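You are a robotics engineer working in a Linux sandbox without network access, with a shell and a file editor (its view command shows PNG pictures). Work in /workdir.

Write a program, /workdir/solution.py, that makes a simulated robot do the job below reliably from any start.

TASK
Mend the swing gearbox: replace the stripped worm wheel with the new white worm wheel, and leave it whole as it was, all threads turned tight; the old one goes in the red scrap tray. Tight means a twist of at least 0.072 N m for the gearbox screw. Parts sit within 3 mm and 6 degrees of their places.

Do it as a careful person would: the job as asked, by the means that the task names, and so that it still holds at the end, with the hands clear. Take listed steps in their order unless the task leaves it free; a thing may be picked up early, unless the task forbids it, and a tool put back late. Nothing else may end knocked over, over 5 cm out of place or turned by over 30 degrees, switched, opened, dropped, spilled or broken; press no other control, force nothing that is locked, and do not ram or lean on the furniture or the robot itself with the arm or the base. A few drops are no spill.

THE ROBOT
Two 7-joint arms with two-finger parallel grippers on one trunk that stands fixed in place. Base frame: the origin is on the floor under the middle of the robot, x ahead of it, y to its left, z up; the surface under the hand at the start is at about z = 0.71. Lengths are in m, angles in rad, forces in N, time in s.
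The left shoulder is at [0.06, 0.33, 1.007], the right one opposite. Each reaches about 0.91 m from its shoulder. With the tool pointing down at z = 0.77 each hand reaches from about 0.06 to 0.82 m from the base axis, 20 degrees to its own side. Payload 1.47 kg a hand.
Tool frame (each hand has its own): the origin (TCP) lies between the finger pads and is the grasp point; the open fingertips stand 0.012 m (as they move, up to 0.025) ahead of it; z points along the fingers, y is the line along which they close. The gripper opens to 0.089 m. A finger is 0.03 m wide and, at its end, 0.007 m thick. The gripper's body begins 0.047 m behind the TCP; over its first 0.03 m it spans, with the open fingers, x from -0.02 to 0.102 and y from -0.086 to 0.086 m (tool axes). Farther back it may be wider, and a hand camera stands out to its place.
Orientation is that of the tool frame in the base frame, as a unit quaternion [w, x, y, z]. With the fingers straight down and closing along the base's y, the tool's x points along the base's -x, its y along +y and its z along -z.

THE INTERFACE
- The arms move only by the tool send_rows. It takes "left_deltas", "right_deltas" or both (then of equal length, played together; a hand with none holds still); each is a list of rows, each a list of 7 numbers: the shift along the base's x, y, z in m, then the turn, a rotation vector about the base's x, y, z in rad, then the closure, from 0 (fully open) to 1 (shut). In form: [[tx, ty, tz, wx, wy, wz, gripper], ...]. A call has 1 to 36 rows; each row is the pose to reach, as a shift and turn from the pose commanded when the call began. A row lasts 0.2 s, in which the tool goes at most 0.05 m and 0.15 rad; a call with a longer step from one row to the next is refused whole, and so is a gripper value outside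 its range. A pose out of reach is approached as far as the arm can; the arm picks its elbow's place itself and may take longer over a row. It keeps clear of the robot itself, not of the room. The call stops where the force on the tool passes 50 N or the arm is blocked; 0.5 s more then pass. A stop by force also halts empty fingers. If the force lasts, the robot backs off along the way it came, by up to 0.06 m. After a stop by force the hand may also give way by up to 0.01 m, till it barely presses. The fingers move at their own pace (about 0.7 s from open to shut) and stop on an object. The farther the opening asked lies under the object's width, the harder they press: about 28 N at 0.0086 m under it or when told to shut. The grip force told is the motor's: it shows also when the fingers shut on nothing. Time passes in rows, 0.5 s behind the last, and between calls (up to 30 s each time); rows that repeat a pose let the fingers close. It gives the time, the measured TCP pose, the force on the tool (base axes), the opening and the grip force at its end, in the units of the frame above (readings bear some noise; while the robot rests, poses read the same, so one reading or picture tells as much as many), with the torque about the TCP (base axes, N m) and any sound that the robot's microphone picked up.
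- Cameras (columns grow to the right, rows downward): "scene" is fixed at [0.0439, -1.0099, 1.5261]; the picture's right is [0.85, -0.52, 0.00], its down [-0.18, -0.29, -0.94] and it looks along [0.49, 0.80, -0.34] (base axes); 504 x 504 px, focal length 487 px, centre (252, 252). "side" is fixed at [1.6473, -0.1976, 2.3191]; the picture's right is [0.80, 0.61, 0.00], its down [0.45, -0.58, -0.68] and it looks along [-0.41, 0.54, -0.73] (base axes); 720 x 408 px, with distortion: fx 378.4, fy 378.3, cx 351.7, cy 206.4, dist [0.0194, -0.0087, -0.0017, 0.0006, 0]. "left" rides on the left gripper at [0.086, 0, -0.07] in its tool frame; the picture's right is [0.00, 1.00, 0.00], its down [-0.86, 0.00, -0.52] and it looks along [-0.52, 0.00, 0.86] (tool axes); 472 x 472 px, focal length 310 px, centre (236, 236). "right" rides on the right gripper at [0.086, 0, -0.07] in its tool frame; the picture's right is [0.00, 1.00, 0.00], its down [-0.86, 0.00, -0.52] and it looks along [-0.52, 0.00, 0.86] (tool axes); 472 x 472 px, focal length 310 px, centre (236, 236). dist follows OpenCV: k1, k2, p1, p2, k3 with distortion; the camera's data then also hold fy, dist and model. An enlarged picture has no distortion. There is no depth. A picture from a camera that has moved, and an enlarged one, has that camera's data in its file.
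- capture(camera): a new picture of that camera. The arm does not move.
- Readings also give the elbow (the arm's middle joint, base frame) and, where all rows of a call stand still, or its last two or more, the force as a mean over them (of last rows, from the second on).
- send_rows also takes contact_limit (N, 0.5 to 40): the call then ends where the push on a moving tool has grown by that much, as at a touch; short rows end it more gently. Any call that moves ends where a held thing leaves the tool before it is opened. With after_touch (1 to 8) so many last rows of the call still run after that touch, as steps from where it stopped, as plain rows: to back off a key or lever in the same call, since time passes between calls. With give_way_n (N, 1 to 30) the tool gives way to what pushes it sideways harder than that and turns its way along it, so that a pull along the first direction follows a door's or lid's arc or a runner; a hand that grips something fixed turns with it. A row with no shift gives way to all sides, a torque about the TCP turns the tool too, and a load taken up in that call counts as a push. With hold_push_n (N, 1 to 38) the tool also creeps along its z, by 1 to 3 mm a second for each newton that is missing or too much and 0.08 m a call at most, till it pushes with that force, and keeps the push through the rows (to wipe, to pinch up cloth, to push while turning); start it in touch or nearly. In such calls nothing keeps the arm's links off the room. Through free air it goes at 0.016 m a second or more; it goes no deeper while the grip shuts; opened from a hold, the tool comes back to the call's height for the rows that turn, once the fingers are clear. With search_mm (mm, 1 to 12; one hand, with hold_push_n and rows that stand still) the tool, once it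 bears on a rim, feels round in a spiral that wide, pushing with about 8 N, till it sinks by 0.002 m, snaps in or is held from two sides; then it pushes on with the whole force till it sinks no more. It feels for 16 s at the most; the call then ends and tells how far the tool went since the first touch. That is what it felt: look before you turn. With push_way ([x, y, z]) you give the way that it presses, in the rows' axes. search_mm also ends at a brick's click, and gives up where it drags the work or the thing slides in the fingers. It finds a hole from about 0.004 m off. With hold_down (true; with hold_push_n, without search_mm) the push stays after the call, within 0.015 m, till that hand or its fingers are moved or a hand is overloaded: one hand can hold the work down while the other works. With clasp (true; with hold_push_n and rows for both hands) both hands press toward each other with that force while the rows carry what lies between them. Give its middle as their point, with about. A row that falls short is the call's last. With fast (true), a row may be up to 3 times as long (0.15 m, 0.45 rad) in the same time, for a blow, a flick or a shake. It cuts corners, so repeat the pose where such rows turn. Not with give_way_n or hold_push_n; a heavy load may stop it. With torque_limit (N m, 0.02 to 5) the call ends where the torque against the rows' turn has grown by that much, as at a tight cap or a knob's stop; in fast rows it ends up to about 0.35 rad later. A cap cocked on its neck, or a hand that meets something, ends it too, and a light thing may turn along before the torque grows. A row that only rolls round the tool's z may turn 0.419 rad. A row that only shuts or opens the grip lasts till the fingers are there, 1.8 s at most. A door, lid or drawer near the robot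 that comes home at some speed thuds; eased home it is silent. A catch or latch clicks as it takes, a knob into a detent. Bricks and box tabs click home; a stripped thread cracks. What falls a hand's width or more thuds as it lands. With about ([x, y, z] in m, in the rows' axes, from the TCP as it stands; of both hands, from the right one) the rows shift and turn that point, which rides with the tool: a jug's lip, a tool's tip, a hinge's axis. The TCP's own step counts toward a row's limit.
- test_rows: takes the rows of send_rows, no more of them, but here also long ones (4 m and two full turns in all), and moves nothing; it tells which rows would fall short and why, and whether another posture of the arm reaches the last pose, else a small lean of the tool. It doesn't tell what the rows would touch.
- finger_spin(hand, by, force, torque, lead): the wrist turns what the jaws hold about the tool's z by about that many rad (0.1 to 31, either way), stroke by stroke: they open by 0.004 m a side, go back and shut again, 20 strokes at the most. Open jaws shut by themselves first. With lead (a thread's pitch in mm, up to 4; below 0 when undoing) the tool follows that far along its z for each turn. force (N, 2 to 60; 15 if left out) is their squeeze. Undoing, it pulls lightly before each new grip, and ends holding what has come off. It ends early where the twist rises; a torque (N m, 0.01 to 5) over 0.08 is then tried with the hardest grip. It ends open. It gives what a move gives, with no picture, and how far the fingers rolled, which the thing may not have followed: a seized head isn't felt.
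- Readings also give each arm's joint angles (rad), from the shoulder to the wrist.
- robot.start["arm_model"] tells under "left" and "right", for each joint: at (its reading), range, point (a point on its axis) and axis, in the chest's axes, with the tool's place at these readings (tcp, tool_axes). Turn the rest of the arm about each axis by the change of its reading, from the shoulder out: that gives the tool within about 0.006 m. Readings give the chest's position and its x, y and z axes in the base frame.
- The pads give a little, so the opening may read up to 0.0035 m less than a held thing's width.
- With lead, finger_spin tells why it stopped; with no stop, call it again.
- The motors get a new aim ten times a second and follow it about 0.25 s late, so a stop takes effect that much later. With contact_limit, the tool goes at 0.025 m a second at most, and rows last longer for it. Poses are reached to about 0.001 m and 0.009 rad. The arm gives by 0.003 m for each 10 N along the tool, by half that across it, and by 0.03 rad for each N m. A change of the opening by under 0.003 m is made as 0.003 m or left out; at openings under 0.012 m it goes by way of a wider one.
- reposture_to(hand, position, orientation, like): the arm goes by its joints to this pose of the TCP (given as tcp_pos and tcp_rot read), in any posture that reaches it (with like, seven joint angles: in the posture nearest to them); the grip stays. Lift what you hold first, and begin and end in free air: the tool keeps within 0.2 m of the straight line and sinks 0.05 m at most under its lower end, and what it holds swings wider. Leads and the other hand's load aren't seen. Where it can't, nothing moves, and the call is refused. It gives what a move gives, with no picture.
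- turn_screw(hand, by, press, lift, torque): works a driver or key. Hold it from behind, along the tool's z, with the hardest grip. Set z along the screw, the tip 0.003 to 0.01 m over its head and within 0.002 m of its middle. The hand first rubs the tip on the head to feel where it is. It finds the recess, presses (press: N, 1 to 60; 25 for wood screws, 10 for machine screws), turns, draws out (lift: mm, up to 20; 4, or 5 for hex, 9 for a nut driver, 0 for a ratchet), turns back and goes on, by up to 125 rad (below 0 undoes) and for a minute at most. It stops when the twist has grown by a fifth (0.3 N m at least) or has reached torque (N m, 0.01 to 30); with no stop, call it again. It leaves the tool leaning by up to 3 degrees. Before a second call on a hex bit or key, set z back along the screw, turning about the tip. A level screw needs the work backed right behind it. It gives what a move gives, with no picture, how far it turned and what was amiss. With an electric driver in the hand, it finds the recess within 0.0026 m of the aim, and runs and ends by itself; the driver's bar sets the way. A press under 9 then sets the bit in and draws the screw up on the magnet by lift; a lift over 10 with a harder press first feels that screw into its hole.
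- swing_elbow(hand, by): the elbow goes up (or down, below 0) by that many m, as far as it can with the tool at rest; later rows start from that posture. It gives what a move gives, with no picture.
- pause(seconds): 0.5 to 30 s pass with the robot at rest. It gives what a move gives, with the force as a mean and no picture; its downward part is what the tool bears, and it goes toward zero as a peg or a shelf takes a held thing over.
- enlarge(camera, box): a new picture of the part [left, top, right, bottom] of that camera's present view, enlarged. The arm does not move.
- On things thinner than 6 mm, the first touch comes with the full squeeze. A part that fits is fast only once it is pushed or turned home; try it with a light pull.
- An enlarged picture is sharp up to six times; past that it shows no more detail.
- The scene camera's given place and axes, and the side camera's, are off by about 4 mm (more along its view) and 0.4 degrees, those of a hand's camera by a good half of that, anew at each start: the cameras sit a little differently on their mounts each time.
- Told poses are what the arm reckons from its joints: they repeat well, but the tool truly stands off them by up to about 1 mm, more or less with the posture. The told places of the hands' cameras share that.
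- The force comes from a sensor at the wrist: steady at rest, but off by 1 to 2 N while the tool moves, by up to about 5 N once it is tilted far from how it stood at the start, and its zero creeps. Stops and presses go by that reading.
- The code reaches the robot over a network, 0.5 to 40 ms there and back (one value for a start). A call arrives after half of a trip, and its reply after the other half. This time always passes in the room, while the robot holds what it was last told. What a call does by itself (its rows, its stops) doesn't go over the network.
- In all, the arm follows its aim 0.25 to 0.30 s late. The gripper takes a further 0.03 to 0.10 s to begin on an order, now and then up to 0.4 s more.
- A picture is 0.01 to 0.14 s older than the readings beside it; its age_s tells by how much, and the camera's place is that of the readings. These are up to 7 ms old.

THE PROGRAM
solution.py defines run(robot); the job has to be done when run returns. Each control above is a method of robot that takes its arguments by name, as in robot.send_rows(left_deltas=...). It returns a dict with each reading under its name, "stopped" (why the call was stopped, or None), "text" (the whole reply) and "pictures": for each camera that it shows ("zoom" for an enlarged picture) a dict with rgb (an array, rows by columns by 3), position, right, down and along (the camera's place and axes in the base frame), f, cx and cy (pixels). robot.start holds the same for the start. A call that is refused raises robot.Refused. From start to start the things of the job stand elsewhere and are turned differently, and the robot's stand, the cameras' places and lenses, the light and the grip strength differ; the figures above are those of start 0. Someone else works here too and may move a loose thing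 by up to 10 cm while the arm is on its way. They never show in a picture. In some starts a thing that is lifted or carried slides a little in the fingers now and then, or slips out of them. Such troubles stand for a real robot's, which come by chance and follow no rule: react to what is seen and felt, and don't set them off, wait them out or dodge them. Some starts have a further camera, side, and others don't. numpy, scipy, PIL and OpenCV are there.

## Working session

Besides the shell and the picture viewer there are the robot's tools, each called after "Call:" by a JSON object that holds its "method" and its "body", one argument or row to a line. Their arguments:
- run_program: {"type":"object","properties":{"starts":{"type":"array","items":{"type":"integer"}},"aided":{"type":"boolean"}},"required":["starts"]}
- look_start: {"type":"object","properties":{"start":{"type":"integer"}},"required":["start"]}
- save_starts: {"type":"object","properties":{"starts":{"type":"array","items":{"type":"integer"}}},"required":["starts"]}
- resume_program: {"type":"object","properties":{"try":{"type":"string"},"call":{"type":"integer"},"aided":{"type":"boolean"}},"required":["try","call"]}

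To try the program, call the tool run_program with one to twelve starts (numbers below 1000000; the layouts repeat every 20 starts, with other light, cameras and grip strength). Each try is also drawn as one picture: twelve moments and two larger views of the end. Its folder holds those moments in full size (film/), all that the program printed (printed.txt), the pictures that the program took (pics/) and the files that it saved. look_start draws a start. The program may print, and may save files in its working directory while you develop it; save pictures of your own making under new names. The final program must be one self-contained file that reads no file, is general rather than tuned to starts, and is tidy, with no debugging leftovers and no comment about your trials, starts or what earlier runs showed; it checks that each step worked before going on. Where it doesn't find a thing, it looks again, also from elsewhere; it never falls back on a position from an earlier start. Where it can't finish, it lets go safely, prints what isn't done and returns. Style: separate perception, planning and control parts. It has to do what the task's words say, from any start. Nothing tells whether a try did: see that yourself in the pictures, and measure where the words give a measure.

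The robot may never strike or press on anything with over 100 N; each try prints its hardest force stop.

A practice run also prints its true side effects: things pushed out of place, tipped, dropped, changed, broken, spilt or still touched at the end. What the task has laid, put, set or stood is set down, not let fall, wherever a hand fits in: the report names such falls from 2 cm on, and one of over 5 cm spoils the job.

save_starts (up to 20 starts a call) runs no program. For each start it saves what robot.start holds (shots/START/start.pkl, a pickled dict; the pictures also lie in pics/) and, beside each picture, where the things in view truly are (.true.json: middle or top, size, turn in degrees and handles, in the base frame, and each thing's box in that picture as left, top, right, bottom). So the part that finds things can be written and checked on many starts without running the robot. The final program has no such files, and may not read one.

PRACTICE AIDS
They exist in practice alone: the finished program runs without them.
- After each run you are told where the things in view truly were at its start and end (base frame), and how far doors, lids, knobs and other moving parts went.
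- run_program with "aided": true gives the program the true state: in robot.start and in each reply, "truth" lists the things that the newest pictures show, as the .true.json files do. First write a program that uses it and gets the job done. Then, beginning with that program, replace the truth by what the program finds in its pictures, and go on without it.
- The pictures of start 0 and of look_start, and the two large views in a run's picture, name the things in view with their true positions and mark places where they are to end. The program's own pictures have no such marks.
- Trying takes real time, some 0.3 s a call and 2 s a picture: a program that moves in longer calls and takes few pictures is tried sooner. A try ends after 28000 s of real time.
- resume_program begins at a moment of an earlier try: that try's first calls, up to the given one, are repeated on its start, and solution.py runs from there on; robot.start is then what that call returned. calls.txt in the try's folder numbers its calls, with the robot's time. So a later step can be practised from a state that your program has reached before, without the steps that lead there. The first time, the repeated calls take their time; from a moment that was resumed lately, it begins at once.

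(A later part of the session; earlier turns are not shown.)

```bash
cd /workdir && sed -n 560,1093p src/e_job.py
```

```text
        corner = at(min(laid_out(MOTOR_CORNERS, housing.centre, housing.axis), key=partial(stretch, "right")), PLATE_TOP)
        if (seen.count < 2 or abs(wrap(seen.axis - housing.axis)) > 0.025
                or self.right.feel_top(corner, nearest_heading("right", corner, housing.axis + np.pi / 2)) > 0.001):
            self.grasp_on_spindle(COVER, heading)
            self.lift_off(COVER)
            raise Unfinished("the cover does not sit true on the housing")

    def mount_knob(self):
        """Set the knob on the spindle, press on it till it snaps home, and try it with a light pull."""
        arm = self.right
        if KNOB in self.scout.loose:
            self.mount(KNOB)
        gearbox = self.scout.inspect()[1]
        arm.feel_top(at(gearbox.centre, KNOB.seat + KNOB.height), work_heading(gearbox))
        arm.press(40, "snap")
        self.grasp_on_spindle(KNOB, arm.heading)
        seated = arm.aim
        fast = not arm.draw_up(0.003, 3, 0.0007)
        arm.move(seated, steady=True)
        self.release(KNOB)
        if not fast:
            raise Unfinished("the knob does not snap home")

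    def scrap(self, part):
        """Bring a part to the tray; the right hand puts it within the reach of the left one."""
        scout, left = self.scout, self.left
        if part not in scout.loose or stretch("left", scout.loose[part].top) > 0.675:
            self.remove(part)
        self.right.rest()
        tray = scout.search_tray(WORK_AREAS["left"])
        if scout.loose[part].fallen:
            lying = scout.locate_fallen(left, part)
            if length(lying.middle[:2] - tray) > 0.05:
                self.gleaner.seize(left, part, lying)
                self.gleaner.lay(tray, np.pi)
                scout.locate_fallen(left, part)
        else:
            scout.loose[part].heading = np.pi
            self.fetch(left, part)
            left.rise(part.clear)
            self.set_down(scout.search_tray(tray), TRAY_FLOOR)
        if length(scout.search_tray(tray) - scout.loose[part].top[:2]) > 0.05:
            raise Unfinished(f"the {part.name} is not in the tray")
        left.rest()


# ---------------------------------------------------------------------------------------------
# Working the screws
# ---------------------------------------------------------------------------------------------

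PRESS = 17
TIGHT_TWIST = 0.18


class Screwdriver:
    """Brings the driver into the right hand, works it, and lays it back in its cradle.

    The right hand can pick it up only by the side, but has to work it from behind: the left hand
    holds it by its neck while the right one changes between the two grips.
    """

    def __init__(self, scout):
        self.scout, self.left, self.right = scout, scout.left, scout.right
        self.from_behind = False
        self.tip = DRIVER_REACH * UP

    @property
    def neck(self):
        return handover_place(self.scout.cradle)

    def lift(self, place, heading):
        """Take the lying driver by its handle, with the fingers at a place or as near to it as they get."""
        right = self.right
        right.travel(at(place, DRIVER_AXIS + 0.055), heading)
        if right.touch(place, 4, slow=0.02):
            right.move(right.aim + 0.003 * UP)
        right.grip(0)
        if not right.holds(HANDLE_WIDTH) or right.place[2] > DRIVER_AXIS + FINGERTIP:
            right.grip(0.052)
            return False
        self.from_behind = False
        right.rise(right.aim[2] + 0.04, step=0.01)
        return True

    def lay(self, place, heading):
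        right = self.right
        right.travel(place + 0.035 * UP, heading)
        right.touch(place - 0.005 * UP, 3, slow=0.02)
        right.grip(0.052)
        right.rise(CRUISE)
        self.scout.driver = self.scout.cradle

    def tidy(self):
        """See that the driver lies in its cradle, and bring it there if it does not."""
        cradle = self.scout.cradle
        for along in (0.022, 0.07, 0.022, 0.07):
            seen = self.scout.locate_driver()
            if seen.lies_like(cradle):
                return
            reverse = is_reversed(seen)
            place, heading = handle_pose(seen, along, reverse)
            if self.lift(at(place, TABLE + FINGERTIP - 0.002), heading):
                self.lay(*handle_pose(cradle, along, reverse))
        raise Unfinished("the screwdriver does not lie in its cradle")

    def hand_to_left(self):
        left, right = self.left, self.right
        if self.from_behind:
            self.raise_tip()
            right.move(self.neck + 0.06 * UP, -np.pi / 2, np.zeros(3))
        else:
            place, lean = crosswise_pose(self.neck)
            right.travel(self.neck + [0.02, -0.19, -0.05], -np.pi / 2)
            right.follow([right.pose(place - [0, 0.05, 0], lean=lean), right.pose(place, lean=lean)])
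        left.travel(self.neck + [0, 0.26, 0.02], np.pi / 2, gap=0.06)
        left.move(self.neck + [0, 0.16, 0], lean=[-np.pi / 2, 0, 0])
        left.move(self.neck + [0, 0.06, 0])
        left.touch(self.neck + [0, 0.008, 0], 4)
        left.grip(0)
        if not left.holds(NECK_WIDTH):
            self.withdraw_left()
            raise Missing("the left hand has missed the screwdriver")
        right.grip(0.055)

    def withdraw_left(self):
        self.left.grip(0.06)
        self.left.move(self.neck + [0, 0.16, 0])
        self.left.rest()

    def take_from_left(self, from_behind):
        right = self.right
        place, lean = (self.neck + 0.06 * UP, np.zeros(3)) if from_behind else crosswise_pose(self.neck)
        right.move(place, lean=lean, dwell=2)
        right.grip(0)
        if not right.holds(HANDLE_WIDTH):
            right.grip(0.055)
            raise Missing("the right hand has missed the screwdriver")
        self.from_behind = from_behind
        self.withdraw_left()

    def fetch(self):
        if not self.left.holds(NECK_WIDTH) and not self.right.holds(HANDLE_WIDTH):
            self.tidy()
            if not self.lift(*handle_pose(self.scout.driver)):
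                raise Missing("the fingers did not find the screwdriver")
        if self.right.holds(HANDLE_WIDTH) and not self.from_behind:
            self.hand_to_left()
        if not self.right.holds(HANDLE_WIDTH):
            self.take_from_left(from_behind=True)

    def put_down(self):
        """Lay the driver in its cradle if a hand holds it."""
        right = self.right
        if right.holds(HANDLE_WIDTH) and self.from_behind:
            self.hand_to_left()
        if self.left.holds(NECK_WIDTH):
            self.take_from_left(from_behind=False)
        if right.holds(HANDLE_WIDTH):
            if length(right.lean) > 1:
                right.follow([right.pose(right.aim - [0, 0.05, 0]),
                              right.pose(self.neck + [0.02, -0.19, -0.05], lean=np.zeros(3))])
            self.lay(*handle_pose(self.scout.cradle))

    @property
    def tip_place(self):
        return self.right.place + self.right.axes @ self.tip

    def bring_tip(self, goal, heading, dwell=0):
        place, lean = driver_pose(goal, self.tip, heading)
        self.right.move(place, heading, lean, dwell=dwell)

    def raise_tip(self):
        self.bring_tip(at(self.tip_place, max(self.tip_place[2], TIP_CRUISE)), self.right.heading)

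    def carry_tip(self, goal, heading):
        self.raise_tip()
        self.bring_tip(at(goal, TIP_CRUISE), heading)
        self.bring_tip(goal, heading, dwell=1)

    def measure_tip(self, heading):
        """Find the driver's tip in the tool's axes: its length by touch, the rest by sight."""
        arm, board = self.right, board_spot(self.scout.cradle)
        self.carry_tip(at(board, BOARD_TOP + 0.03), heading)
        if not arm.touch(arm.aim - 0.042 * UP, 2, slow=0.02):
            raise Unfinished("the screwdriver's tip is not to be felt")
        ahead = (arm.place[2] - BOARD_TOP + 0.0005) / -arm.axes[2, 2]
        for aside in (0.02, -0.02):
            self.bring_tip(at(board + aside * unit(heading), BOARD_TOP + 0.06), heading, dwell=1)
            near = arm.place + ahead * arm.axes[:, 2]
            view = arm.look(near, 0.02)
            pixel = find_tip(view, near)
            if pixel is not None:
                eye, ray = (view.eye - arm.place) @ arm.axes, view.ray(pixel) @ arm.axes
                self.tip = eye + ray * (ahead - eye[2]) / ray[2]
                return
        raise Unfinished("the screwdriver's tip is not to be seen")

    def aim_at(self, screw):
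        """Bring the driver's tip just over a screw's head."""
        head = at(self.scout.gearbox.holes[screw], HEAD_TOP + self.scout.lifts[screw])
        heading = azimuth("right", head) + 1.4
        self.measure_tip(heading)
        self.carry_tip(head + 0.03 * UP, heading)
        head, score = find_part(self.right.look(head, 0.02), SCREW, head, 0.006, by_colour=False)[0]
        if score < 0.6:
            raise Unfinished("a screw's head is not to be seen")
        for _ in range(5):
            self.bring_tip(head + 0.006 * UP, heading)
            if length((self.tip_place - head)[:2]) < 0.0008:
                break

    def loosen(self, screw):
        self.aim_at(screw)
        self.right.turn_screw(by=-4, press=PRESS, lift=4)
        self.bring_tip(self.tip_place + 0.02 * UP, self.right.heading)

    def tighten(self, screw):
        """Drive a screw home and turn on till the wrist feels it tight; tells whether it did."""
        arm, tight = self.right, False
        self.aim_at(screw)
        if "twist" in arm.turn_screw(by=60, press=PRESS, lift=4, torque=0.12):
            slack = arm.twist
            arm.stay(5, hold_push_n=PRESS)
            while arm.roll < 2.85 and arm.twist - slack < TIGHT_TWIST:
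                arm.move(heading=arm.heading - 0.1, dwell=1, steady=True)
            tight = arm.twist - slack >= TIGHT_TWIST and self.tip_place[2] < HEAD_TOP
            self.scout.lifts[screw] = 0.0
            arm.move(heading=arm.heading + 0.05, steady=True)
        self.bring_tip(self.tip_place + 0.02 * UP, arm.heading)
        return tight


class Screws:
    """The cover's three screws: the fingers spin and carry them, the driver makes them tight."""

    def __init__(self, scout, fitter, driver):
        self.scout, self.right, self.driver = scout, scout.right, driver
        self.fitter, self.gleaner = fitter, fitter.gleaner
        self.carried = None
        self.slack = [0, 1, 2]

    def sight(self, screw):
        """The gearbox as it is now, with a screw seen in its hole."""
        gearbox = self.scout.inspect()[1]
        if not gearbox.visible[screw]:
            self.lose(screw, gearbox.holes[screw])
            raise Missing("a screw is not in its hole")
        return gearbox

    def close_in(self, screw):
        """Bring the open fingers down around a screw's head till they touch the cover; returns their place."""
        arm, gearbox = self.right, self.sight(screw)
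        xy = gearbox.holes[screw]
        arm.travel(at(xy, HEAD_TOP + FINGERTIP + 0.014), screw_heading(gearbox, screw),
                   SPINDLE_TOP + FINGERTIP + 0.015, SCREW.open_gap)
        arm.touch(at(xy, PLATE_TOP + FINGERTIP - 0.003), 3)
        if abs(arm.place[2] - FINGERTIP - PLATE_TOP) > 0.0025:
            raise Unfinished("the fingers do not get down around a screw's head")
        return at(xy, arm.place[2])

    def stroke(self, low, way):
        """Turn a screw by one stroke of the wrist, up (way 1) or down (-1); tells whether the fingers hold it."""
        arm, gap = self.right, SCREW.open_gap
        first, last = (azimuth("right", low) + end * way * HALF_STROKE for end in (-1, 1))
        start, end = (low, low + STROKE_RISE * UP)[::way]
        try:
            arm.follow([arm.pose(gap=gap), arm.pose(start, first, gap=gap),
                        arm.pose(start, first, gap=0), arm.pose(end, last, gap=0)], steady=True)
        except Unfinished:
            arm.grip(gap)
            return False
        return arm.laden

    def spin(self, screw, way, strokes):
        """Turn a screw in its thread by some strokes, and feel how high it then stands."""
        arm, lifts = self.right, self.scout.lifts
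        plate = self.close_in(screw)
        arm.move(plate + 0.0006 * UP, steady=True)
        for _ in range(strokes):
            if not self.stroke(plate + 0.0006 * UP, way):
                break
        arm.grip(SCREW.open_gap)
        arm.rise(HEAD_TOP + FINGERTIP + 0.014)
        arm.grip(0)
        arm.touch(plate + lifts[screw] * (way > 0) * UP, 2)
        lifts[screw] = float(np.clip(arm.place[2] - plate[2] - 0.003, 0, THREAD))
        arm.rest()

    def undo(self, screw):
        """Turn a screw up to the last turns of its thread; the driver starts one that the fingers cannot."""
        lifts = self.scout.lifts
        for tries in range(6):
            before = lifts[screw]
            if before > THREAD / 2:
                return
            self.spin(screw, 1, int((THREAD - 0.0012 - before) / STROKE_RISE))
            if tries >= 2 and lifts[screw] < before + 0.0005:
                self.driver.fetch()
                self.driver.loosen(screw)
                self.driver.put_down()
        raise Unfinished("a screw does not come loose")

    def draw_out(self, screw):
        """Turn an undone screw on, with a light pull after each stroke, till it comes away in the fingers."""
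        arm = self.right
        low = self.close_in(screw) + (HEAD + THREAD - SCREW.depth) * UP
        self.lose(screw, low)
        arm.move(low, steady=True)
        for _ in range(9):
            if not self.stroke(low, 1):
                break
            if arm.draw_up(0.004, 2.5, 0.0007):
                del self.scout.loose[SCREW]
                self.carried, arm.hang = screw, SCREW.hang
                return
        arm.grip(SCREW.open_gap)
        raise Unfinished("a screw does not come out of its hole")

    def pluck(self, screw):
        """Take a screw out of the rack by its head."""
        arm = self.right
        rack, heading = self.scout.inspect_rack()
        top = at(rack.places[screw], BOARD_TOP + SCREW.height)
        arm.travel(top + (FINGERTIP + 0.03) * UP, heading, gap=SCREW.open_gap)
        self.lose(screw, top)
        self.fitter.grasp(arm, SCREW, top, heading)
        del self.scout.loose[SCREW]
        self.carried = screw
        arm.rise(arm.aim[2] + 0.012, step=0.004)

    def lose(self, screw, near):
        """Note that it is no longer sure where a screw is."""
        self.scout.lifts.pop(screw, None)
        self.scout.racked.discard(screw)
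        self.scout.lose(SCREW, near)
        self.carried = None

    def is_in_hole(self, screw):
        """Look whether a screw stands in its hole of the gearbox or of the rack, and note where."""
        scout = self.scout
        scout.lifts[screw] = THREAD
        if scout.inspect()[1].scores[screw] > 0.7:
            return True
        del scout.lifts[screw]
        scout.racked.add(screw)
        if scout.inspect_rack()[0].scores[screw] > 0.7:
            return True
        scout.racked.remove(screw)
        return False

    def seize_fallen(self):
        """Get the fallen screw into the right hand in such a way that leaning stands it up; returns its tilt."""
        for _ in range(ROUNDS):
            lying = self.scout.locate_fallen(self.right, SCREW)
            pinch = self.gleaner.seize(self.right, SCREW, lying)
            if pinch.twist == 0 and lying.tilt < np.pi / 2:
                return lying.tilt
            self.gleaner.turn_over(lying, pinch)
        raise Unfinished("a fallen screw cannot be turned over")

    def retrieve(self, screw):
        """If a screw has gone astray, find it; one that has fallen is stood in its hole of the gearbox."""
        scout, gleaner = self.scout, self.gleaner
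        if SCREW not in scout.loose:
            return
        if not self.is_in_hole(screw):
            tilt, hole = self.seize_fallen(), scout.gearbox.holes[screw]
            heading = gleaner.lean_heading(at(hole, PLATE_TOP + 0.008), tilt)
            beside = hole + 0.006 * unit(bearing(scout.gearbox.centre - hole))
            gleaner.lean_over(at(beside, PLATE_TOP + SCREW.shape.extent(0) + 0.008), heading, tilt)
            self.feel_in(hole - beside, 0.004, rings=4)
            scout.lose(SCREW, hole)
            gleaner.withdraw()
            if not self.is_in_hole(screw):
                raise Unfinished("a screw does not stay in its hole")
        del scout.loose[SCREW]

    def feel_in(self, shift, depth, rings):
        """Touch the held screw's tip down beside a hole to gauge its length, shift over, and feel it in."""
        arm = self.right
        beside = arm.aim
        if not arm.touch(beside - 0.017 * UP, 2):
            raise Unfinished("a screw's tip is not to be felt")
        rim = arm.place[2]
        arm.follow([arm.pose(at(beside, rim + 0.003)), *[arm.pose(at(beside[:2] + shift, rim + 0.003))] * 2])
        if not arm.feel_down(rim - depth, 2, 0.0012, rings=rings):
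            arm.rise(CRUISE)
            raise Unfinished("a screw does not go into its hole")

    def insert(self, hole, depth, beside, heading):
        """Stand the carried screw in a hole; beside is a direction in which the hole's rim is wide."""
        arm, offset = self.right, 0.008 * unit(beside)
        arm.travel(hole + at(offset, arm.hang + 0.012), heading)
        if not arm.holds(SCREW.width):
            raise Slipped("a screw has slipped from the hand")
        self.feel_in(-offset, depth, rings=2)
        arm.grip(SCREW.open_gap)
        self.carried = None
        arm.rise(CRUISE)

    def park(self):
        """Stand the carried screw, if there is one, in the rack."""
        screw = self.carried
        if screw is not None and self.right.holds(SCREW.width):
            rack, heading = self.scout.inspect_rack()
            inward = rack.axis + np.pi * (screw == 2)
            self.insert(at(rack.holes[screw], RACK_TOP), RACK_TOP - BOARD_TOP, inward, heading)
            self.scout.racked.add(screw)
        elif screw is not None:
            self.lose(screw, self.right.place)

    def take_out(self, screw):
        scout = self.scout
        self.retrieve(screw)
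        if screw in scout.lifts:
            self.undo(screw)
            self.draw_out(screw)
        self.park()

    def put_in(self, screw):
        """Stand a screw in its hole of the gearbox, unless it is there."""
        scout = self.scout
        self.retrieve(screw)
        if screw in scout.racked:
            self.pluck(screw)
        if self.carried is not None:
            gearbox = scout.inspect()[1]
            hole = gearbox.holes[screw]
            self.insert(at(hole, PLATE_TOP), PLATE_TOP - SCREW.seat, bearing(gearbox.centre - hole),
                        screw_heading(gearbox, screw))
            scout.lifts[screw] = THREAD

    def run_down(self, screw):
        """Spin a screw most of the way home."""
        lifts = self.scout.lifts
        self.put_in(screw)
        for _ in range(3):
            self.spin(screw, -1, int(lifts[screw] / STROKE_RISE) - 1)
            if lifts[screw] < THREAD / 2:
                self.sight(screw)
                return
        raise Unfinished("a screw does not take its thread")

    def tighten(self):
        if self.slack:
            self.scout.inspect()
            self.driver.fetch()
        while self.slack:
            if not any(self.driver.tighten(self.slack[0]) for _ in range(2)):
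                raise Unfinished("a screw could not be turned tight")
            del self.slack[0]
        self.driver.put_down()


# ---------------------------------------------------------------------------------------------
# The job
# ---------------------------------------------------------------------------------------------

ATTEMPTS = 6


class Job:
    """The steps of the repair in their order; each can be begun again after the hands let go."""

    def __init__(self, robot):
        self.troubles = (Unfinished, robot.Refused)
        self.left, self.right = Arm(robot, "left"), Arm(robot, "right")
        self.scout = Scout(self.left, self.right)
        self.gleaner = Gleaner(self.scout)
        self.fitter = Fitter(self.scout, self.gleaner)
        self.driver = Screwdriver(self.scout)
        self.screws = Screws(self.scout, self.fitter, self.driver)

    def steps(self):
        fitter, screws = self.fitter, self.screws
        return [
            ("find the gearbox, the new wheel and the screwdriver", self.survey),
            ("stand the new wheel ready on the bench", partial(fitter.remove, NEW_WHEEL)),
            ("pull off the knob", partial(fitter.remove, KNOB)),
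            *((f"take out screw {screw + 1}", partial(screws.take_out, screw)) for screw in range(3)),
            ("lift off the cover", partial(fitter.remove, COVER)),
            ("take out the collar", partial(fitter.remove, COLLAR)),
            ("take out the stripped wheel and put it in the tray", partial(fitter.scrap, OLD_WHEEL)),
            ("put in the new wheel", partial(fitter.mount, NEW_WHEEL)),
            ("put in the collar", partial(fitter.mount, COLLAR)),
            ("put on the cover", fitter.mount_cover),
            *((f"put in screw {screw + 1}", partial(screws.put_in, screw)) for screw in range(3)),
            *((f"run down screw {screw + 1}", partial(screws.run_down, screw)) for screw in range(3)),
            ("turn the screws tight", screws.tighten),
            ("press on the knob", fitter.mount_knob),
            ("see that the screwdriver is back in its cradle", self.driver.tidy),
        ]

    def survey(self):
        self.left.rest()
        self.right.rest()
        self.scout.survey()

    def tried(self, action):
        """Do an action; tells whether it worked, and prints why if it did not."""
        try:
            action()
        except self.troubles as trouble:
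            print(f"Trouble: {trouble}.")
            return False
        return True

    def let_go(self):
        """Put down whatever the hands hold, and bring them clear of the work."""
        for arm in (self.left, self.right):
            arm.stay(3)
        for action in (self.gleaner.park, self.fitter.park, self.screws.park, self.driver.put_down,
                       self.left.rest, self.right.rest):
            any(self.tried(action) for _ in range(2))

    def attempt(self, step):
        for _ in range(ATTEMPTS):
            if self.tried(step):
                return True
            self.let_go()
        return False

    def run(self, steps):
        for done, (_, step) in enumerate(steps):
            if not self.attempt(step):
                print("Not done: " + "; ".join(name for name, _ in steps[done:]) + ".")
                return
        self.tried(self.right.rest)
        print("The gearbox is mended.")


def run(robot):
    job = Job(robot)
    job.run(job.steps())
```

```bash
cd /workdir && cat src/c_plan.py; cat src/z_dev.py; cat tools/dev.sh; cat tmp/x8.py
```

```text
# ---------------------------------------------------------------------------------------------
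# Planning
# ---------------------------------------------------------------------------------------------

ROLL_RANGE = 2.45
HALF_STROKE = 2.25
STROKE_RISE = PITCH * HALF_STROKE / np.pi
MOST_LEAN = np.radians(70)
HOVER = 0.08
CRUISE = TABLE + 0.2
TIP_CRUISE = SPINDLE_TOP + 0.012
LOOKOUT = TABLE + 0.32
RESTS = {"left": np.array([0.33, 0.45, 1.0]), "right": np.array([0.33, -0.42, 1.0])}
WORK_AREAS = {"left": np.array([0.55, 0.15]), "right": np.array([0.52, -0.17])}


def azimuth(side, xy):
    return bearing(np.asarray(xy)[:2] - SHOULDERS[side])


def stretch(side, xy):
    return np.linalg.norm(np.asarray(xy)[..., :2] - SHOULDERS[side], axis=-1)


def reach(z):
    """How far from its shoulder a hand that points down gets at a height."""
    return np.sqrt(0.715 ** 2 - (z - 0.746) ** 2)


def nearest_heading(side, xy, wish):
    """The heading nearest to a wish that the wrist can take at a place."""
    return azimuth(side, xy) + np.clip(wrap(wish - azimuth(side, xy)), -ROLL_RANGE, ROLL_RANGE)


def within_reach(side, xy, z):
    """The place nearest to xy that the hand can take at a height."""
    distance = np.clip(stretch(side, xy), 0.28, reach(z) - 0.005)
    return at(SHOULDERS[side] + distance * unit(azimuth(side, xy)), z)


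def lookouts(side, near):
    """High poses from which to search around a place, the most promising first."""
    ahead = azimuth(side, near)
    for shift, wish in (([0, 0], np.pi), ([0, 0], ahead + 1.3), ([0, 0], ahead - 1.3),
                        ([0, 0.15], np.pi), ([0, -0.15], np.pi), ([-0.12, 0], ahead)):
        place = within_reach(side, near + shift + 0.04 * unit(wish), LOOKOUT)
        yield place, nearest_heading(side, place, wish)


def surroundings(xy, distance, rings=1):
    """A place, and then rings of places around it that lie about a distance apart."""
    return [xy] + [xy + ring * distance * unit(k * np.pi / 3 / ring)
                   for ring in range(1, rings + 1) for k in range(6 * ring)]


def square_heading(gearbox, wish):
    """The heading nearest to a wish that is square to the cover's edges."""
    return wish + wrap(4 * (gearbox.axis - wish)) / 4


def work_heading(gearbox):
    """A square heading with the camera on the side away from the shoulder."""
    return square_heading(gearbox, azimuth("right", gearbox.centre) + 0.75)


def screw_heading(gearbox, screw):
    """A heading at which both fingers pass by the cover's boss on their way to a screw."""
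    ahead = azimuth("right", gearbox.holes[screw])
    return ahead + wrap(2 * (bearing(gearbox.holes[screw] - gearbox.centre) - ahead)) / 2


def cover_heading(gearbox, cover):
    """A heading square to the loose cover's edges that suits the wrist there and on the gearbox."""
    fits = work_heading(gearbox) - gearbox.axis + np.array([0, -1, 1, 2]) * np.pi / 2
    return next(cover.axis + fit for fit in fits
                if all(abs(wrap(pose.axis + fit - azimuth("right", pose.centre))) < ROLL_RANGE - 0.1
                       for pose in (gearbox, cover)))


def inspection_place(side, centre, heading, z):
    """Where the hand stands for its camera to look almost straight down on a place at a height."""
    return within_reach(side, centre - 0.048 * unit(heading), max(z + 0.138, CRUISE - 0.03))


def board_axes(driver):
    """The directions along the driver as it lies on its board, and across to the board's back."""
    aside = unit(driver.direction + np.pi / 2)
    return np.array([unit(driver.direction), aside * np.sign(aside[0])])


def motor_distance(gearbox, places):
    """How far places lie from the line that runs from the spindle to the motor's far end."""
    offset = places - gearbox.centre
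    along = np.clip(offset @ unit(gearbox.axis), 0, 0.11)
    return np.linalg.norm(offset - along[..., None] * unit(gearbox.axis), axis=-1)


def board_distance(driver, places):
    offset = (places - driver.butt) @ board_axes(driver).T - [0.105, 0.048]
    return np.linalg.norm((np.abs(offset) - [0.115, 0.08]).clip(0), axis=-1)


def floors_at(xy, gearbox, cradle):
    """The heights on which a thing can lie at a place: the bench, and the board or the motor's foot."""
    raised = board_distance(cradle, xy) < 0.02 or motor_distance(gearbox, xy) < 0.08
    return (TABLE, BOARD_TOP) if raised else (TABLE,)


def free_spot(grid, clutter_map, gearbox, driver, taken, room, sides):
    """A bare spot of the bench in front of the work, near the gearbox and in reach of the sides.

    taken lists (place, room) for the spots that are in use.
    """
    size = 2 * int((room + 0.025) / grid.step) + 1
    cost = grid.distances(gearbox.centre) + 2 * cv2.blur(np.float32(clutter_map), (size, size))
    ahead = grid.places[..., 0] - driver.butt[0]
    allowed = (ahead > -0.22) & (ahead < 0.04) & (grid.places[..., 0] > 0.22)
    allowed &= (motor_distance(gearbox, grid.places) > 0.135) & (board_distance(driver, grid.places) > room + 0.015)
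    allowed &= motor_distance(gearbox, grid.places + 0.1 * unit(work_heading(gearbox))) > 0.07
    for side in sides:
        forward, distance = grid.places[..., 0] - SHOULDERS[side][0], stretch(side, grid.places)
        allowed &= (distance > 0.3) & (distance < 0.66) & (forward > 0.45 * distance)
    for place, other_room in taken:
        allowed &= grid.distances(place) > room + other_room + 0.035
    if not allowed.any():
        raise Unfinished("there is no room on the bench to put a part down")
    return grid.places[allowed][np.argmin(cost[allowed])]


def obstacles(gearbox, cradle, tops):
    """The gearbox, the motor, the screwdriver, the easel and the parts with these tops, as (x, y, z, radius)."""
    balls = [[*gearbox.centre, z, radius] for z, radius in ((TABLE + 0.025, 0.04), (TABLE + 0.08, 0.014), (SPINDLE_TOP, 0.012))]
    balls += [[*(gearbox.centre + along * unit(gearbox.axis)), TABLE + 0.055, 0.045] for along in (0.09, 0.12)]
    balls += [[*(cradle.butt + along * unit(cradle.direction)), DRIVER_AXIS, 0.017] for along in (0.02, 0.08)]
    balls += [[easel(cradle) + 0.1, gearbox.centre[1] + aside, TABLE + 0.08, 0.1] for aside in np.arange(-0.1, 0.3, 0.05)]
    return np.array(balls + [[*(top - 0.015 * UP), 0.02] for top in tops])


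def hand_room(place, heading, lean, balls):
    """How widely the hand in a pose keeps clear of some balls."""
    centres = ((balls[:, :3] - place) @ tool_axes(heading, lean))[:, None]
    outside = np.maximum(HAND_BOXES[:, 0] - centres, centres - HAND_BOXES[:, 1]).clip(0)
    return np.min(np.linalg.norm(outside, axis=2) - balls[:, 3:])


@dataclass
class Pinch:
    """A grip from above on a fallen part; twist is the heading's angle from where the part's top points."""
    place: np.ndarray
    heading: float
    width: float
    twist: float


def pinches(side, part, lying, balls):
    """The grips that the wrist can take on a fallen part; first those that keep clear of some balls.

    Without twist the part's foot end juts from the fingers' edge, and leaning the hand stands it up.
    """
    shape, found = part.shape, []
    jut = (FINGER_WIDTH - shape.thickness) / 2 - 0.0025
    z = lying.middle[2] + FINGERTIP - min(0.006, shape.extent(lying.tilt) - 0.0005)
    for twist in (0, np.pi, np.pi / 2, -np.pi / 2):
        heading = nearest_heading(side, lying.middle, lying.direction + twist)
        across = unit(heading + np.pi / 2)
        angle = np.arccos(lying.axes[:2, 2] @ across)
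        before, beyond = shape.extent(angle), shape.extent(np.pi - angle)
        place = lying.middle[:2] + jut * np.cos(twist) * unit(heading) + (beyond - before) / 2 * across
        if abs(wrap(heading - lying.direction - twist)) < 0.15:
            found.append(Pinch(at(place, z), heading, before + beyond, twist if 0 < lying.tilt < 3 else 0))
    return sorted(found, key=lambda pinch: -min(0, hand_room(pinch.place, pinch.heading, np.zeros(3), balls)))


def leaning(point, held, heading, angle):
    """The pose that brings a held point (tool axes) to a place, with the fingers raised toward the heading."""
    lean = lean_towards(heading + np.pi, angle)
    return point - tool_axes(heading, lean) @ held, heading, lean


def leaning_headings(point, held, angle, balls):
    """The headings at which the right hand has room to lean over a point by an angle, the handiest first."""
    return [heading for heading in azimuth("right", point) + np.array([1.3, 1.0, 1.6, 0.7, 0.3, 0, -0.5, -1.0])
            if all(hand_room(*leaning(point + rise * UP, held, heading, lean), balls) > 0.004
                   for rise, lean in ((0, angle), (0.03, angle / 2), (0.03, 0)))]


@dataclass
class HoldDown:
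    """A way for the left hand to press on the cover from one side, with its fingers shut."""
    side: float
    heading: float
    lean: np.ndarray
    press: np.ndarray

    def backed_off(self, outward, upward):
        return self.press + at(outward * unit(self.side), upward)


def hold_downs(gearbox):
    """Ways to hold the gearbox down that pass by the motor's body, the handiest first."""
    for offset in np.radians([35, 50, 25, 70, 90, -55, -70, 110, -90]):
        side = gearbox.axis % (2 * np.pi) + offset
        lean = lean_towards(side, np.radians(60))
        for roll in (np.pi / 2, -np.pi / 2):
            heading = nearest_heading("left", gearbox.centre, side + roll)
            fingertip = at(gearbox.centre + 0.028 * unit(side), PLATE_TOP + 0.006)
            if abs(wrap(heading - side - roll)) < 0.2:
                yield HoldDown(side, heading, lean, fingertip - FINGERTIP * tool_axes(heading, lean)[:, 2])


def driver_pose(tip_goal, tip, heading):
    """The place and the lean that bring the driver's tip (tool axes) to a goal, upright if in reach."""
    short = stretch("right", tip_goal) - (reach(tip_goal[2] + tip[2]) - 0.003)
    lean = lean_towards(azimuth("right", tip_goal) + np.pi, max(0, short) / 0.43)
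    return tip_goal - tool_axes(heading, lean) @ tip, lean


def handle_pose(driver, along=0.022, reverse=False):
    """The place and the heading at which the right hand grips the lying driver by its handle."""
    place = at(driver.butt + along * unit(driver.direction), DRIVER_AXIS + 0.013)
    return place, nearest_heading("right", place, driver.direction + np.pi * reverse)


def is_reversed(driver):
    """Whether the wrist can only take the lying driver with the camera toward its butt."""
    return abs(wrap(driver.direction - azimuth("right", driver.butt))) > ROLL_RANGE - 0.2


def board_spot(driver):
    """A bare place on the board, behind the driver's cradle."""
    return driver.butt + [0.1, 0.035] @ board_axes(driver)


def rack_place(driver):
    """Where on the board the middle of the screw rack is to be expected."""
    return driver.butt + [0.152, 0.093] @ board_axes(driver)


def turning_place(driver):
    """A place of the bench in front of the board, beside which the right wrist can hang over the edge."""
    return driver.butt + [0.17, -0.11] @ board_axes(driver)


def easel(driver):
    """How far ahead the leaflet's easel begins, behind the board."""
    return driver.butt[0] + 0.195


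def handover_place(driver):
    """Where the driver's neck is while it passes from hand to hand: well within the bench's edges."""
    return at([min(driver.butt[0] - 0.02, 0.52), driver.butt[1] + 0.08], TABLE + 0.29)


def crosswise_pose(neck):
    """The place and the lean at which the right hand holds the driver upright by its side."""
    lean = np.array([np.pi / 2 - DRIVER_SLOPE, 0, 0])
    return neck + 0.068 * UP + turn(lean) @ (0.0125 * UP), lean



# ------------------------------- development tail -------------------------------
import pickle, traceback, sys, time
RESUME=None      # (run folder, step index)
SLIP_STOP=False
STOP_AFTER=None  # last step index to do
np.set_printoptions(precision=4, suppress=True, linewidth=200)
def _stack(depth):
    f=sys._getframe(depth); names=[]; part=None
    while f:
        n=f.f_code.co_name
        if f.f_code.co_filename==_stack.__code__.co_filename and n not in('run','call','follow','move','look','<lambda>','<listcomp>','<genexpr>','_run','wrapped','tried','attempt','d_tried','d_attempt'): names.append(n)
        if part is None and isinstance(f.f_locals.get('part'),Part): part=f.f_locals['part'].name
        f=f.f_back
    return '>'.join(names[::-1])+(f'[{part}]' if part else '')
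class Logged:
    SKIP=('time_s','left_','right_','chest','right joints','left joints','head pan')
    def __init__(s,robot):
        s.r=robot; s.start=robot.start; s.Refused=robot.Refused; s.f=open('log.txt','w'); s.n=0; s.known={}; s.where=''; s.truth=None; s.job=None; s.screws=None
    def note(s,*a): print('##',*a,file=s.f,flush=True)
    def watch(s,truth):
        for t in truth or []:
            if 'centre' in t and 'yaw' in t and t['name']!='gearbox screw':
                o=s.known.get(t['name'])
                if o is None or np.linalg.norm(np.array(o['centre'])-t['centre'])>0.0025 or abs(o.get('tilt',0)-t.get('tilt',0))>1 or abs(o['yaw']-t['yaw'])>2:
                    s.note('truth',t['name'],t['centre'],t.get('yaw'),t.get('tilt')); s.known[t['name']]=t
        sc=sorted((t['centre'],t['tilt']) for t in truth or [] if t['name']=='gearbox screw')
        if sc and sc!=s.screws: s.note('truth screws',*[f"{c} {t}" for c,t in sc]); s.screws=sc
    def __getattr__(s,name):
        fn=getattr(s.r,name)
        def call(**kw):
            w=_stack(1)
            if w!=s.where: print('>>',w,file=s.f); s.where=w
            try: d=fn(**kw)
            except s.Refused as e: s.n+=1; print(s.n,'REFUSED',name,e,file=s.f,flush=True); raise
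            s.n+=1
            side='left' if ('left_deltas' in kw or kw.get('hand')=='left' or kw.get('camera')=='left') else 'right'
            ex=' | '.join(l for l in d.get('text','').split('\n') if not l.startswith(s.SKIP) and not l.startswith('stops so far')).replace("the force on the tool changed by as much as was asked; the commanded pose now lies on the row's line, as far along as the tool got",'touch')
            opts={k:(len(v) if k.endswith('deltas') else v) for k,v in kw.items() if k not in('hand','camera','position','orientation','like')}
            if side+'_tcp_pos' in d:
                q=d[side+'_tcp_rot']; h=bearing(Rotation.from_quat([*q[1:],q[0]]).as_matrix()[:,0]); J=d[side+'_joint angles']
                print(s.n,f"{d['time_s']:.0f}",name[:5],side[0],*d[side+'_tcp_pos'],f'h{h:.3f}','F',*d[side+'_ft_force'],'Tz',d[side+'_torque'][2],'o',d[side+'_opening'],'J',round(J[0],1),round(J[4],1),round(J[6],2),' '.join(f"{k.replace('left_deltas','n').replace('right_deltas','n')}={v}" for k,v in opts.items()),ex[:400],file=s.f,flush=True)
            else: print(s.n,name,side[0],ex[:300] if name=='test_rows' else '',file=s.f,flush=True)
            if name in('capture','enlarge'):
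                arm=getattr(s.job,side); s.truth=d.get('truth')
                for p in d['pictures'].values():
                    q={k:v for k,v in p.items() if k!='rgb'}
                    q['position']=q['position']-arm.level*UP
                    q.update(truth=d.get('truth'),label=w,side=side,tcp=arm.place,axes=arm.axes,opening=arm.opening,gains=arm.camera.gains,mount=arm.camera.mount)
                    pickle.dump(q,open(f'p{s.n:03d}.pkl','wb')); cv2.imwrite(f'p{s.n:03d}.png',p['rgb'][:,:,::-1])
                s.watch(d.get('truth'))
            return d
        return call
def _names(robot):
    n={k:v for k,v in globals().items() if isinstance(v,Part) or (isinstance(v,type) and v.__module__==Job.__module__)}
    n.update(robot=robot,Refused=robot.Refused); return n
def _save(job,robot,path):
    ids={id(v):k for k,v in _names(robot).items()}
    class P(pickle.Pickler):
        def persistent_id(s,o): return ids.get(id(o))
    for a in (job.left,job.right): a.reply={k:v for k,v in a.reply.items() if k not in('pictures',)}
    P(open(path,'wb')).dump((robot.n,job))
def _load(robot,path):
    names=_names(robot)
    class U(pickle.Unpickler):
        def persistent_load(s,k): return names[k]
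    return U(open(path,'rb')).load()
def experiment(job,robot): return False
def run(robot):
    robot=Logged(robot); robot.watch(robot.start.get('truth')); G=globals()
    def spy(owner,name,extra=None):
        fn=owner[name] if isinstance(owner,dict) else getattr(owner,name)
        def wrapped(*a,**k):
            r=fn(*a,**k); robot.note(name,str(extra(a,r) if extra else r).replace('array','').replace('np.float64','').replace('\n','').replace('  ',' ')[:260]); return r
        if isinstance(owner,dict): owner[name]=wrapped
        else: setattr(owner,name,wrapped)
    for n in ('find_part','find_tray','find_driver','find_tip','crossing','find_edge','find_lying','find_oddments'): spy(G,n)
    spy(G,'find_pattern',lambda a,r: f"{r.centre} {r.axis:.4f} sc {r.scores.round(2)} off {(1000*np.linalg.norm(r.places-r.holes,axis=1)).round(1)}")
    spy(Screws,'spin',lambda a,r: (a[1:],{k:round(1000*v,1) for k,v in a[0].scout.lifts.items()}))
    spy(Arm,'feel_top'); spy(Screwdriver,'measure_tip',lambda a,r:a[0].tip); spy(Arm,'bear',lambda a,r:a[0].force-a[0].unloaded); spy(Screwdriver,'tighten'); spy(Camera,'calibrate',lambda a,r:(r,a[0].mount)); spy(Arm,'feel_down',lambda a,r:(r,round(1000*(a[0].place[2]-a[1]),1)))
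    def d_tried(self,action):
        try: action()
        except self.troubles as trouble:
            robot.where0=robot.where; robot.note('TROUBLE',trouble); print(f'call {robot.n} {robot.where}: {trouble}')
            for arm in (self.right,self.left): arm.look()
            if isinstance(trouble,Slipped) and SLIP_STOP and (self.fitter.carried or self.screws.carried is not None or 'tighten' not in robot.where0):
                _save(self,robot,'state99.pkl'); robot.note('STEP',99,'after call',robot.n)
                arm=self.left if 'left hand' in str(trouble) else self.right
                arm.stay(5); xy=arm.place[:2].copy()
                (self.right if arm is self.left else self.left).rest()
                for place,heading in list(lookouts(arm.side,xy))[:3]: arm.travel(place,heading); arm.look()
                raise Exception('slip stop')
            return False
        return True
    Job.tried=d_tried
    first=0
    if RESUME:
        first=RESUME[1]; robot.n,job=_load(robot,f'/workdir/runs/{RESUME[0]}/state{first}.pkl')
    else: job=Job(robot)
    robot.job=job
    for a in (job.left,job.right):
        if np.ndim(a.unloaded)==0: a.unloaded=a.force; a.hang=0.034
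    if not hasattr(job.scout,'cradle'): job.scout.cradle=job.driver.__dict__.get('cradle') or job.scout.driver; job.driver.tip=DRIVER_REACH*UP
    if not hasattr(job,'gleaner'):
        job.gleaner=job.fitter.gleaner=job.screws.gleaner=Gleaner(job.scout)
        for st in job.scout.loose.values(): st.fallen=not st.gauged
    if RESUME and RESUME[1]==99: job.let_go()
    if RESUME and len(RESUME)>2: first=RESUME[2]
    attempt=Job.attempt; count=[first]
    def d_attempt(self,step):
        robot.note('STEP',count[0],'after call',robot.n); _save(self,robot,f'state{count[0]}.pkl'); count[0]+=1
        return attempt(self,step)
    Job.attempt=d_attempt
    try:
        if not experiment(job,robot): job.run(job.steps()[first:None if STOP_AFTER is None else STOP_AFTER+1])
    except Exception as e: robot.note('CRASH',traceback.format_exc()); print('CRASH',repr(e),robot.n,robot.where)
    print('calls',robot.n,'cpu %.0f'%time.process_time())
#!/bin/sh
# dev.sh run step[,first] [stop] [experiment file]: build solution.py for a resume
cd /workdir; ./build.sh | grep -v solution.py
{ echo "RESUME=('$1',$2)"; [ -n "$3" ] && echo "STOP_AFTER=$3"; [ -n "$4" ] && cat $4; } >> solution.py
grep "STEP ${2%%,*} " runs/$1/log.txt
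NAMES={'knob':'cream pull knob','cover':'black gearbox cover','collar':'brass clutch collar','stripped wheel':'stripped worm wheel','white wheel':'white worm wheel','screw':'gearbox screw'}
def let_fall(job,xy,z):
    arm=job.right; arm.travel(at(xy,z),nearest_heading('right',xy,arm.heading))
    arm.follow([arm.pose(at(xy+[0.02,0],z)),arm.pose(at(xy+[0.04,0],z),gap=0.06),arm.pose(at(xy+[0.05,0],z),gap=0.06)]); arm.grip(0)
def experiment(job,robot):
    attempt=lambda f: any(job.tried(f) or job.let_go() for _ in range(ATTEMPTS))
    job.run(job.steps()[:9])
    for part in (NEW_WHEEL,KNOB,COLLAR):
        if attempt(lambda: job.fitter.fetch(job.right,part)):
            let_fall(job,job.scout.spots[OLD_WHEEL]-[0.03,0],0.87); job.let_go()
            robot.note('DROPPED',part.name); n=robot.n
            ok=attempt(lambda: (job.fitter.fetch(job.right,part),job.fitter.park()))
            print(part.name,'recovered' if ok else 'LOST',n,robot.n,[(t['centre'],t['tilt']) for t in robot.truth if t['name']==NAMES[part.name]])
            if not ok: return True
    job.run(job.steps()[9:12])
    for k in (0,1,2):
        if attempt(lambda: job.screws.pluck(k)):
            let_fall(job,job.scout.spots[COVER]-[0.03,0],0.87); job.let_go(); n=robot.n
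        ok=attempt(lambda: job.screws.put_in(k)); print('screw',k,ok,n,robot.n)
        if not ok: return True
    job.run(job.steps()[15:18])
    return True
```

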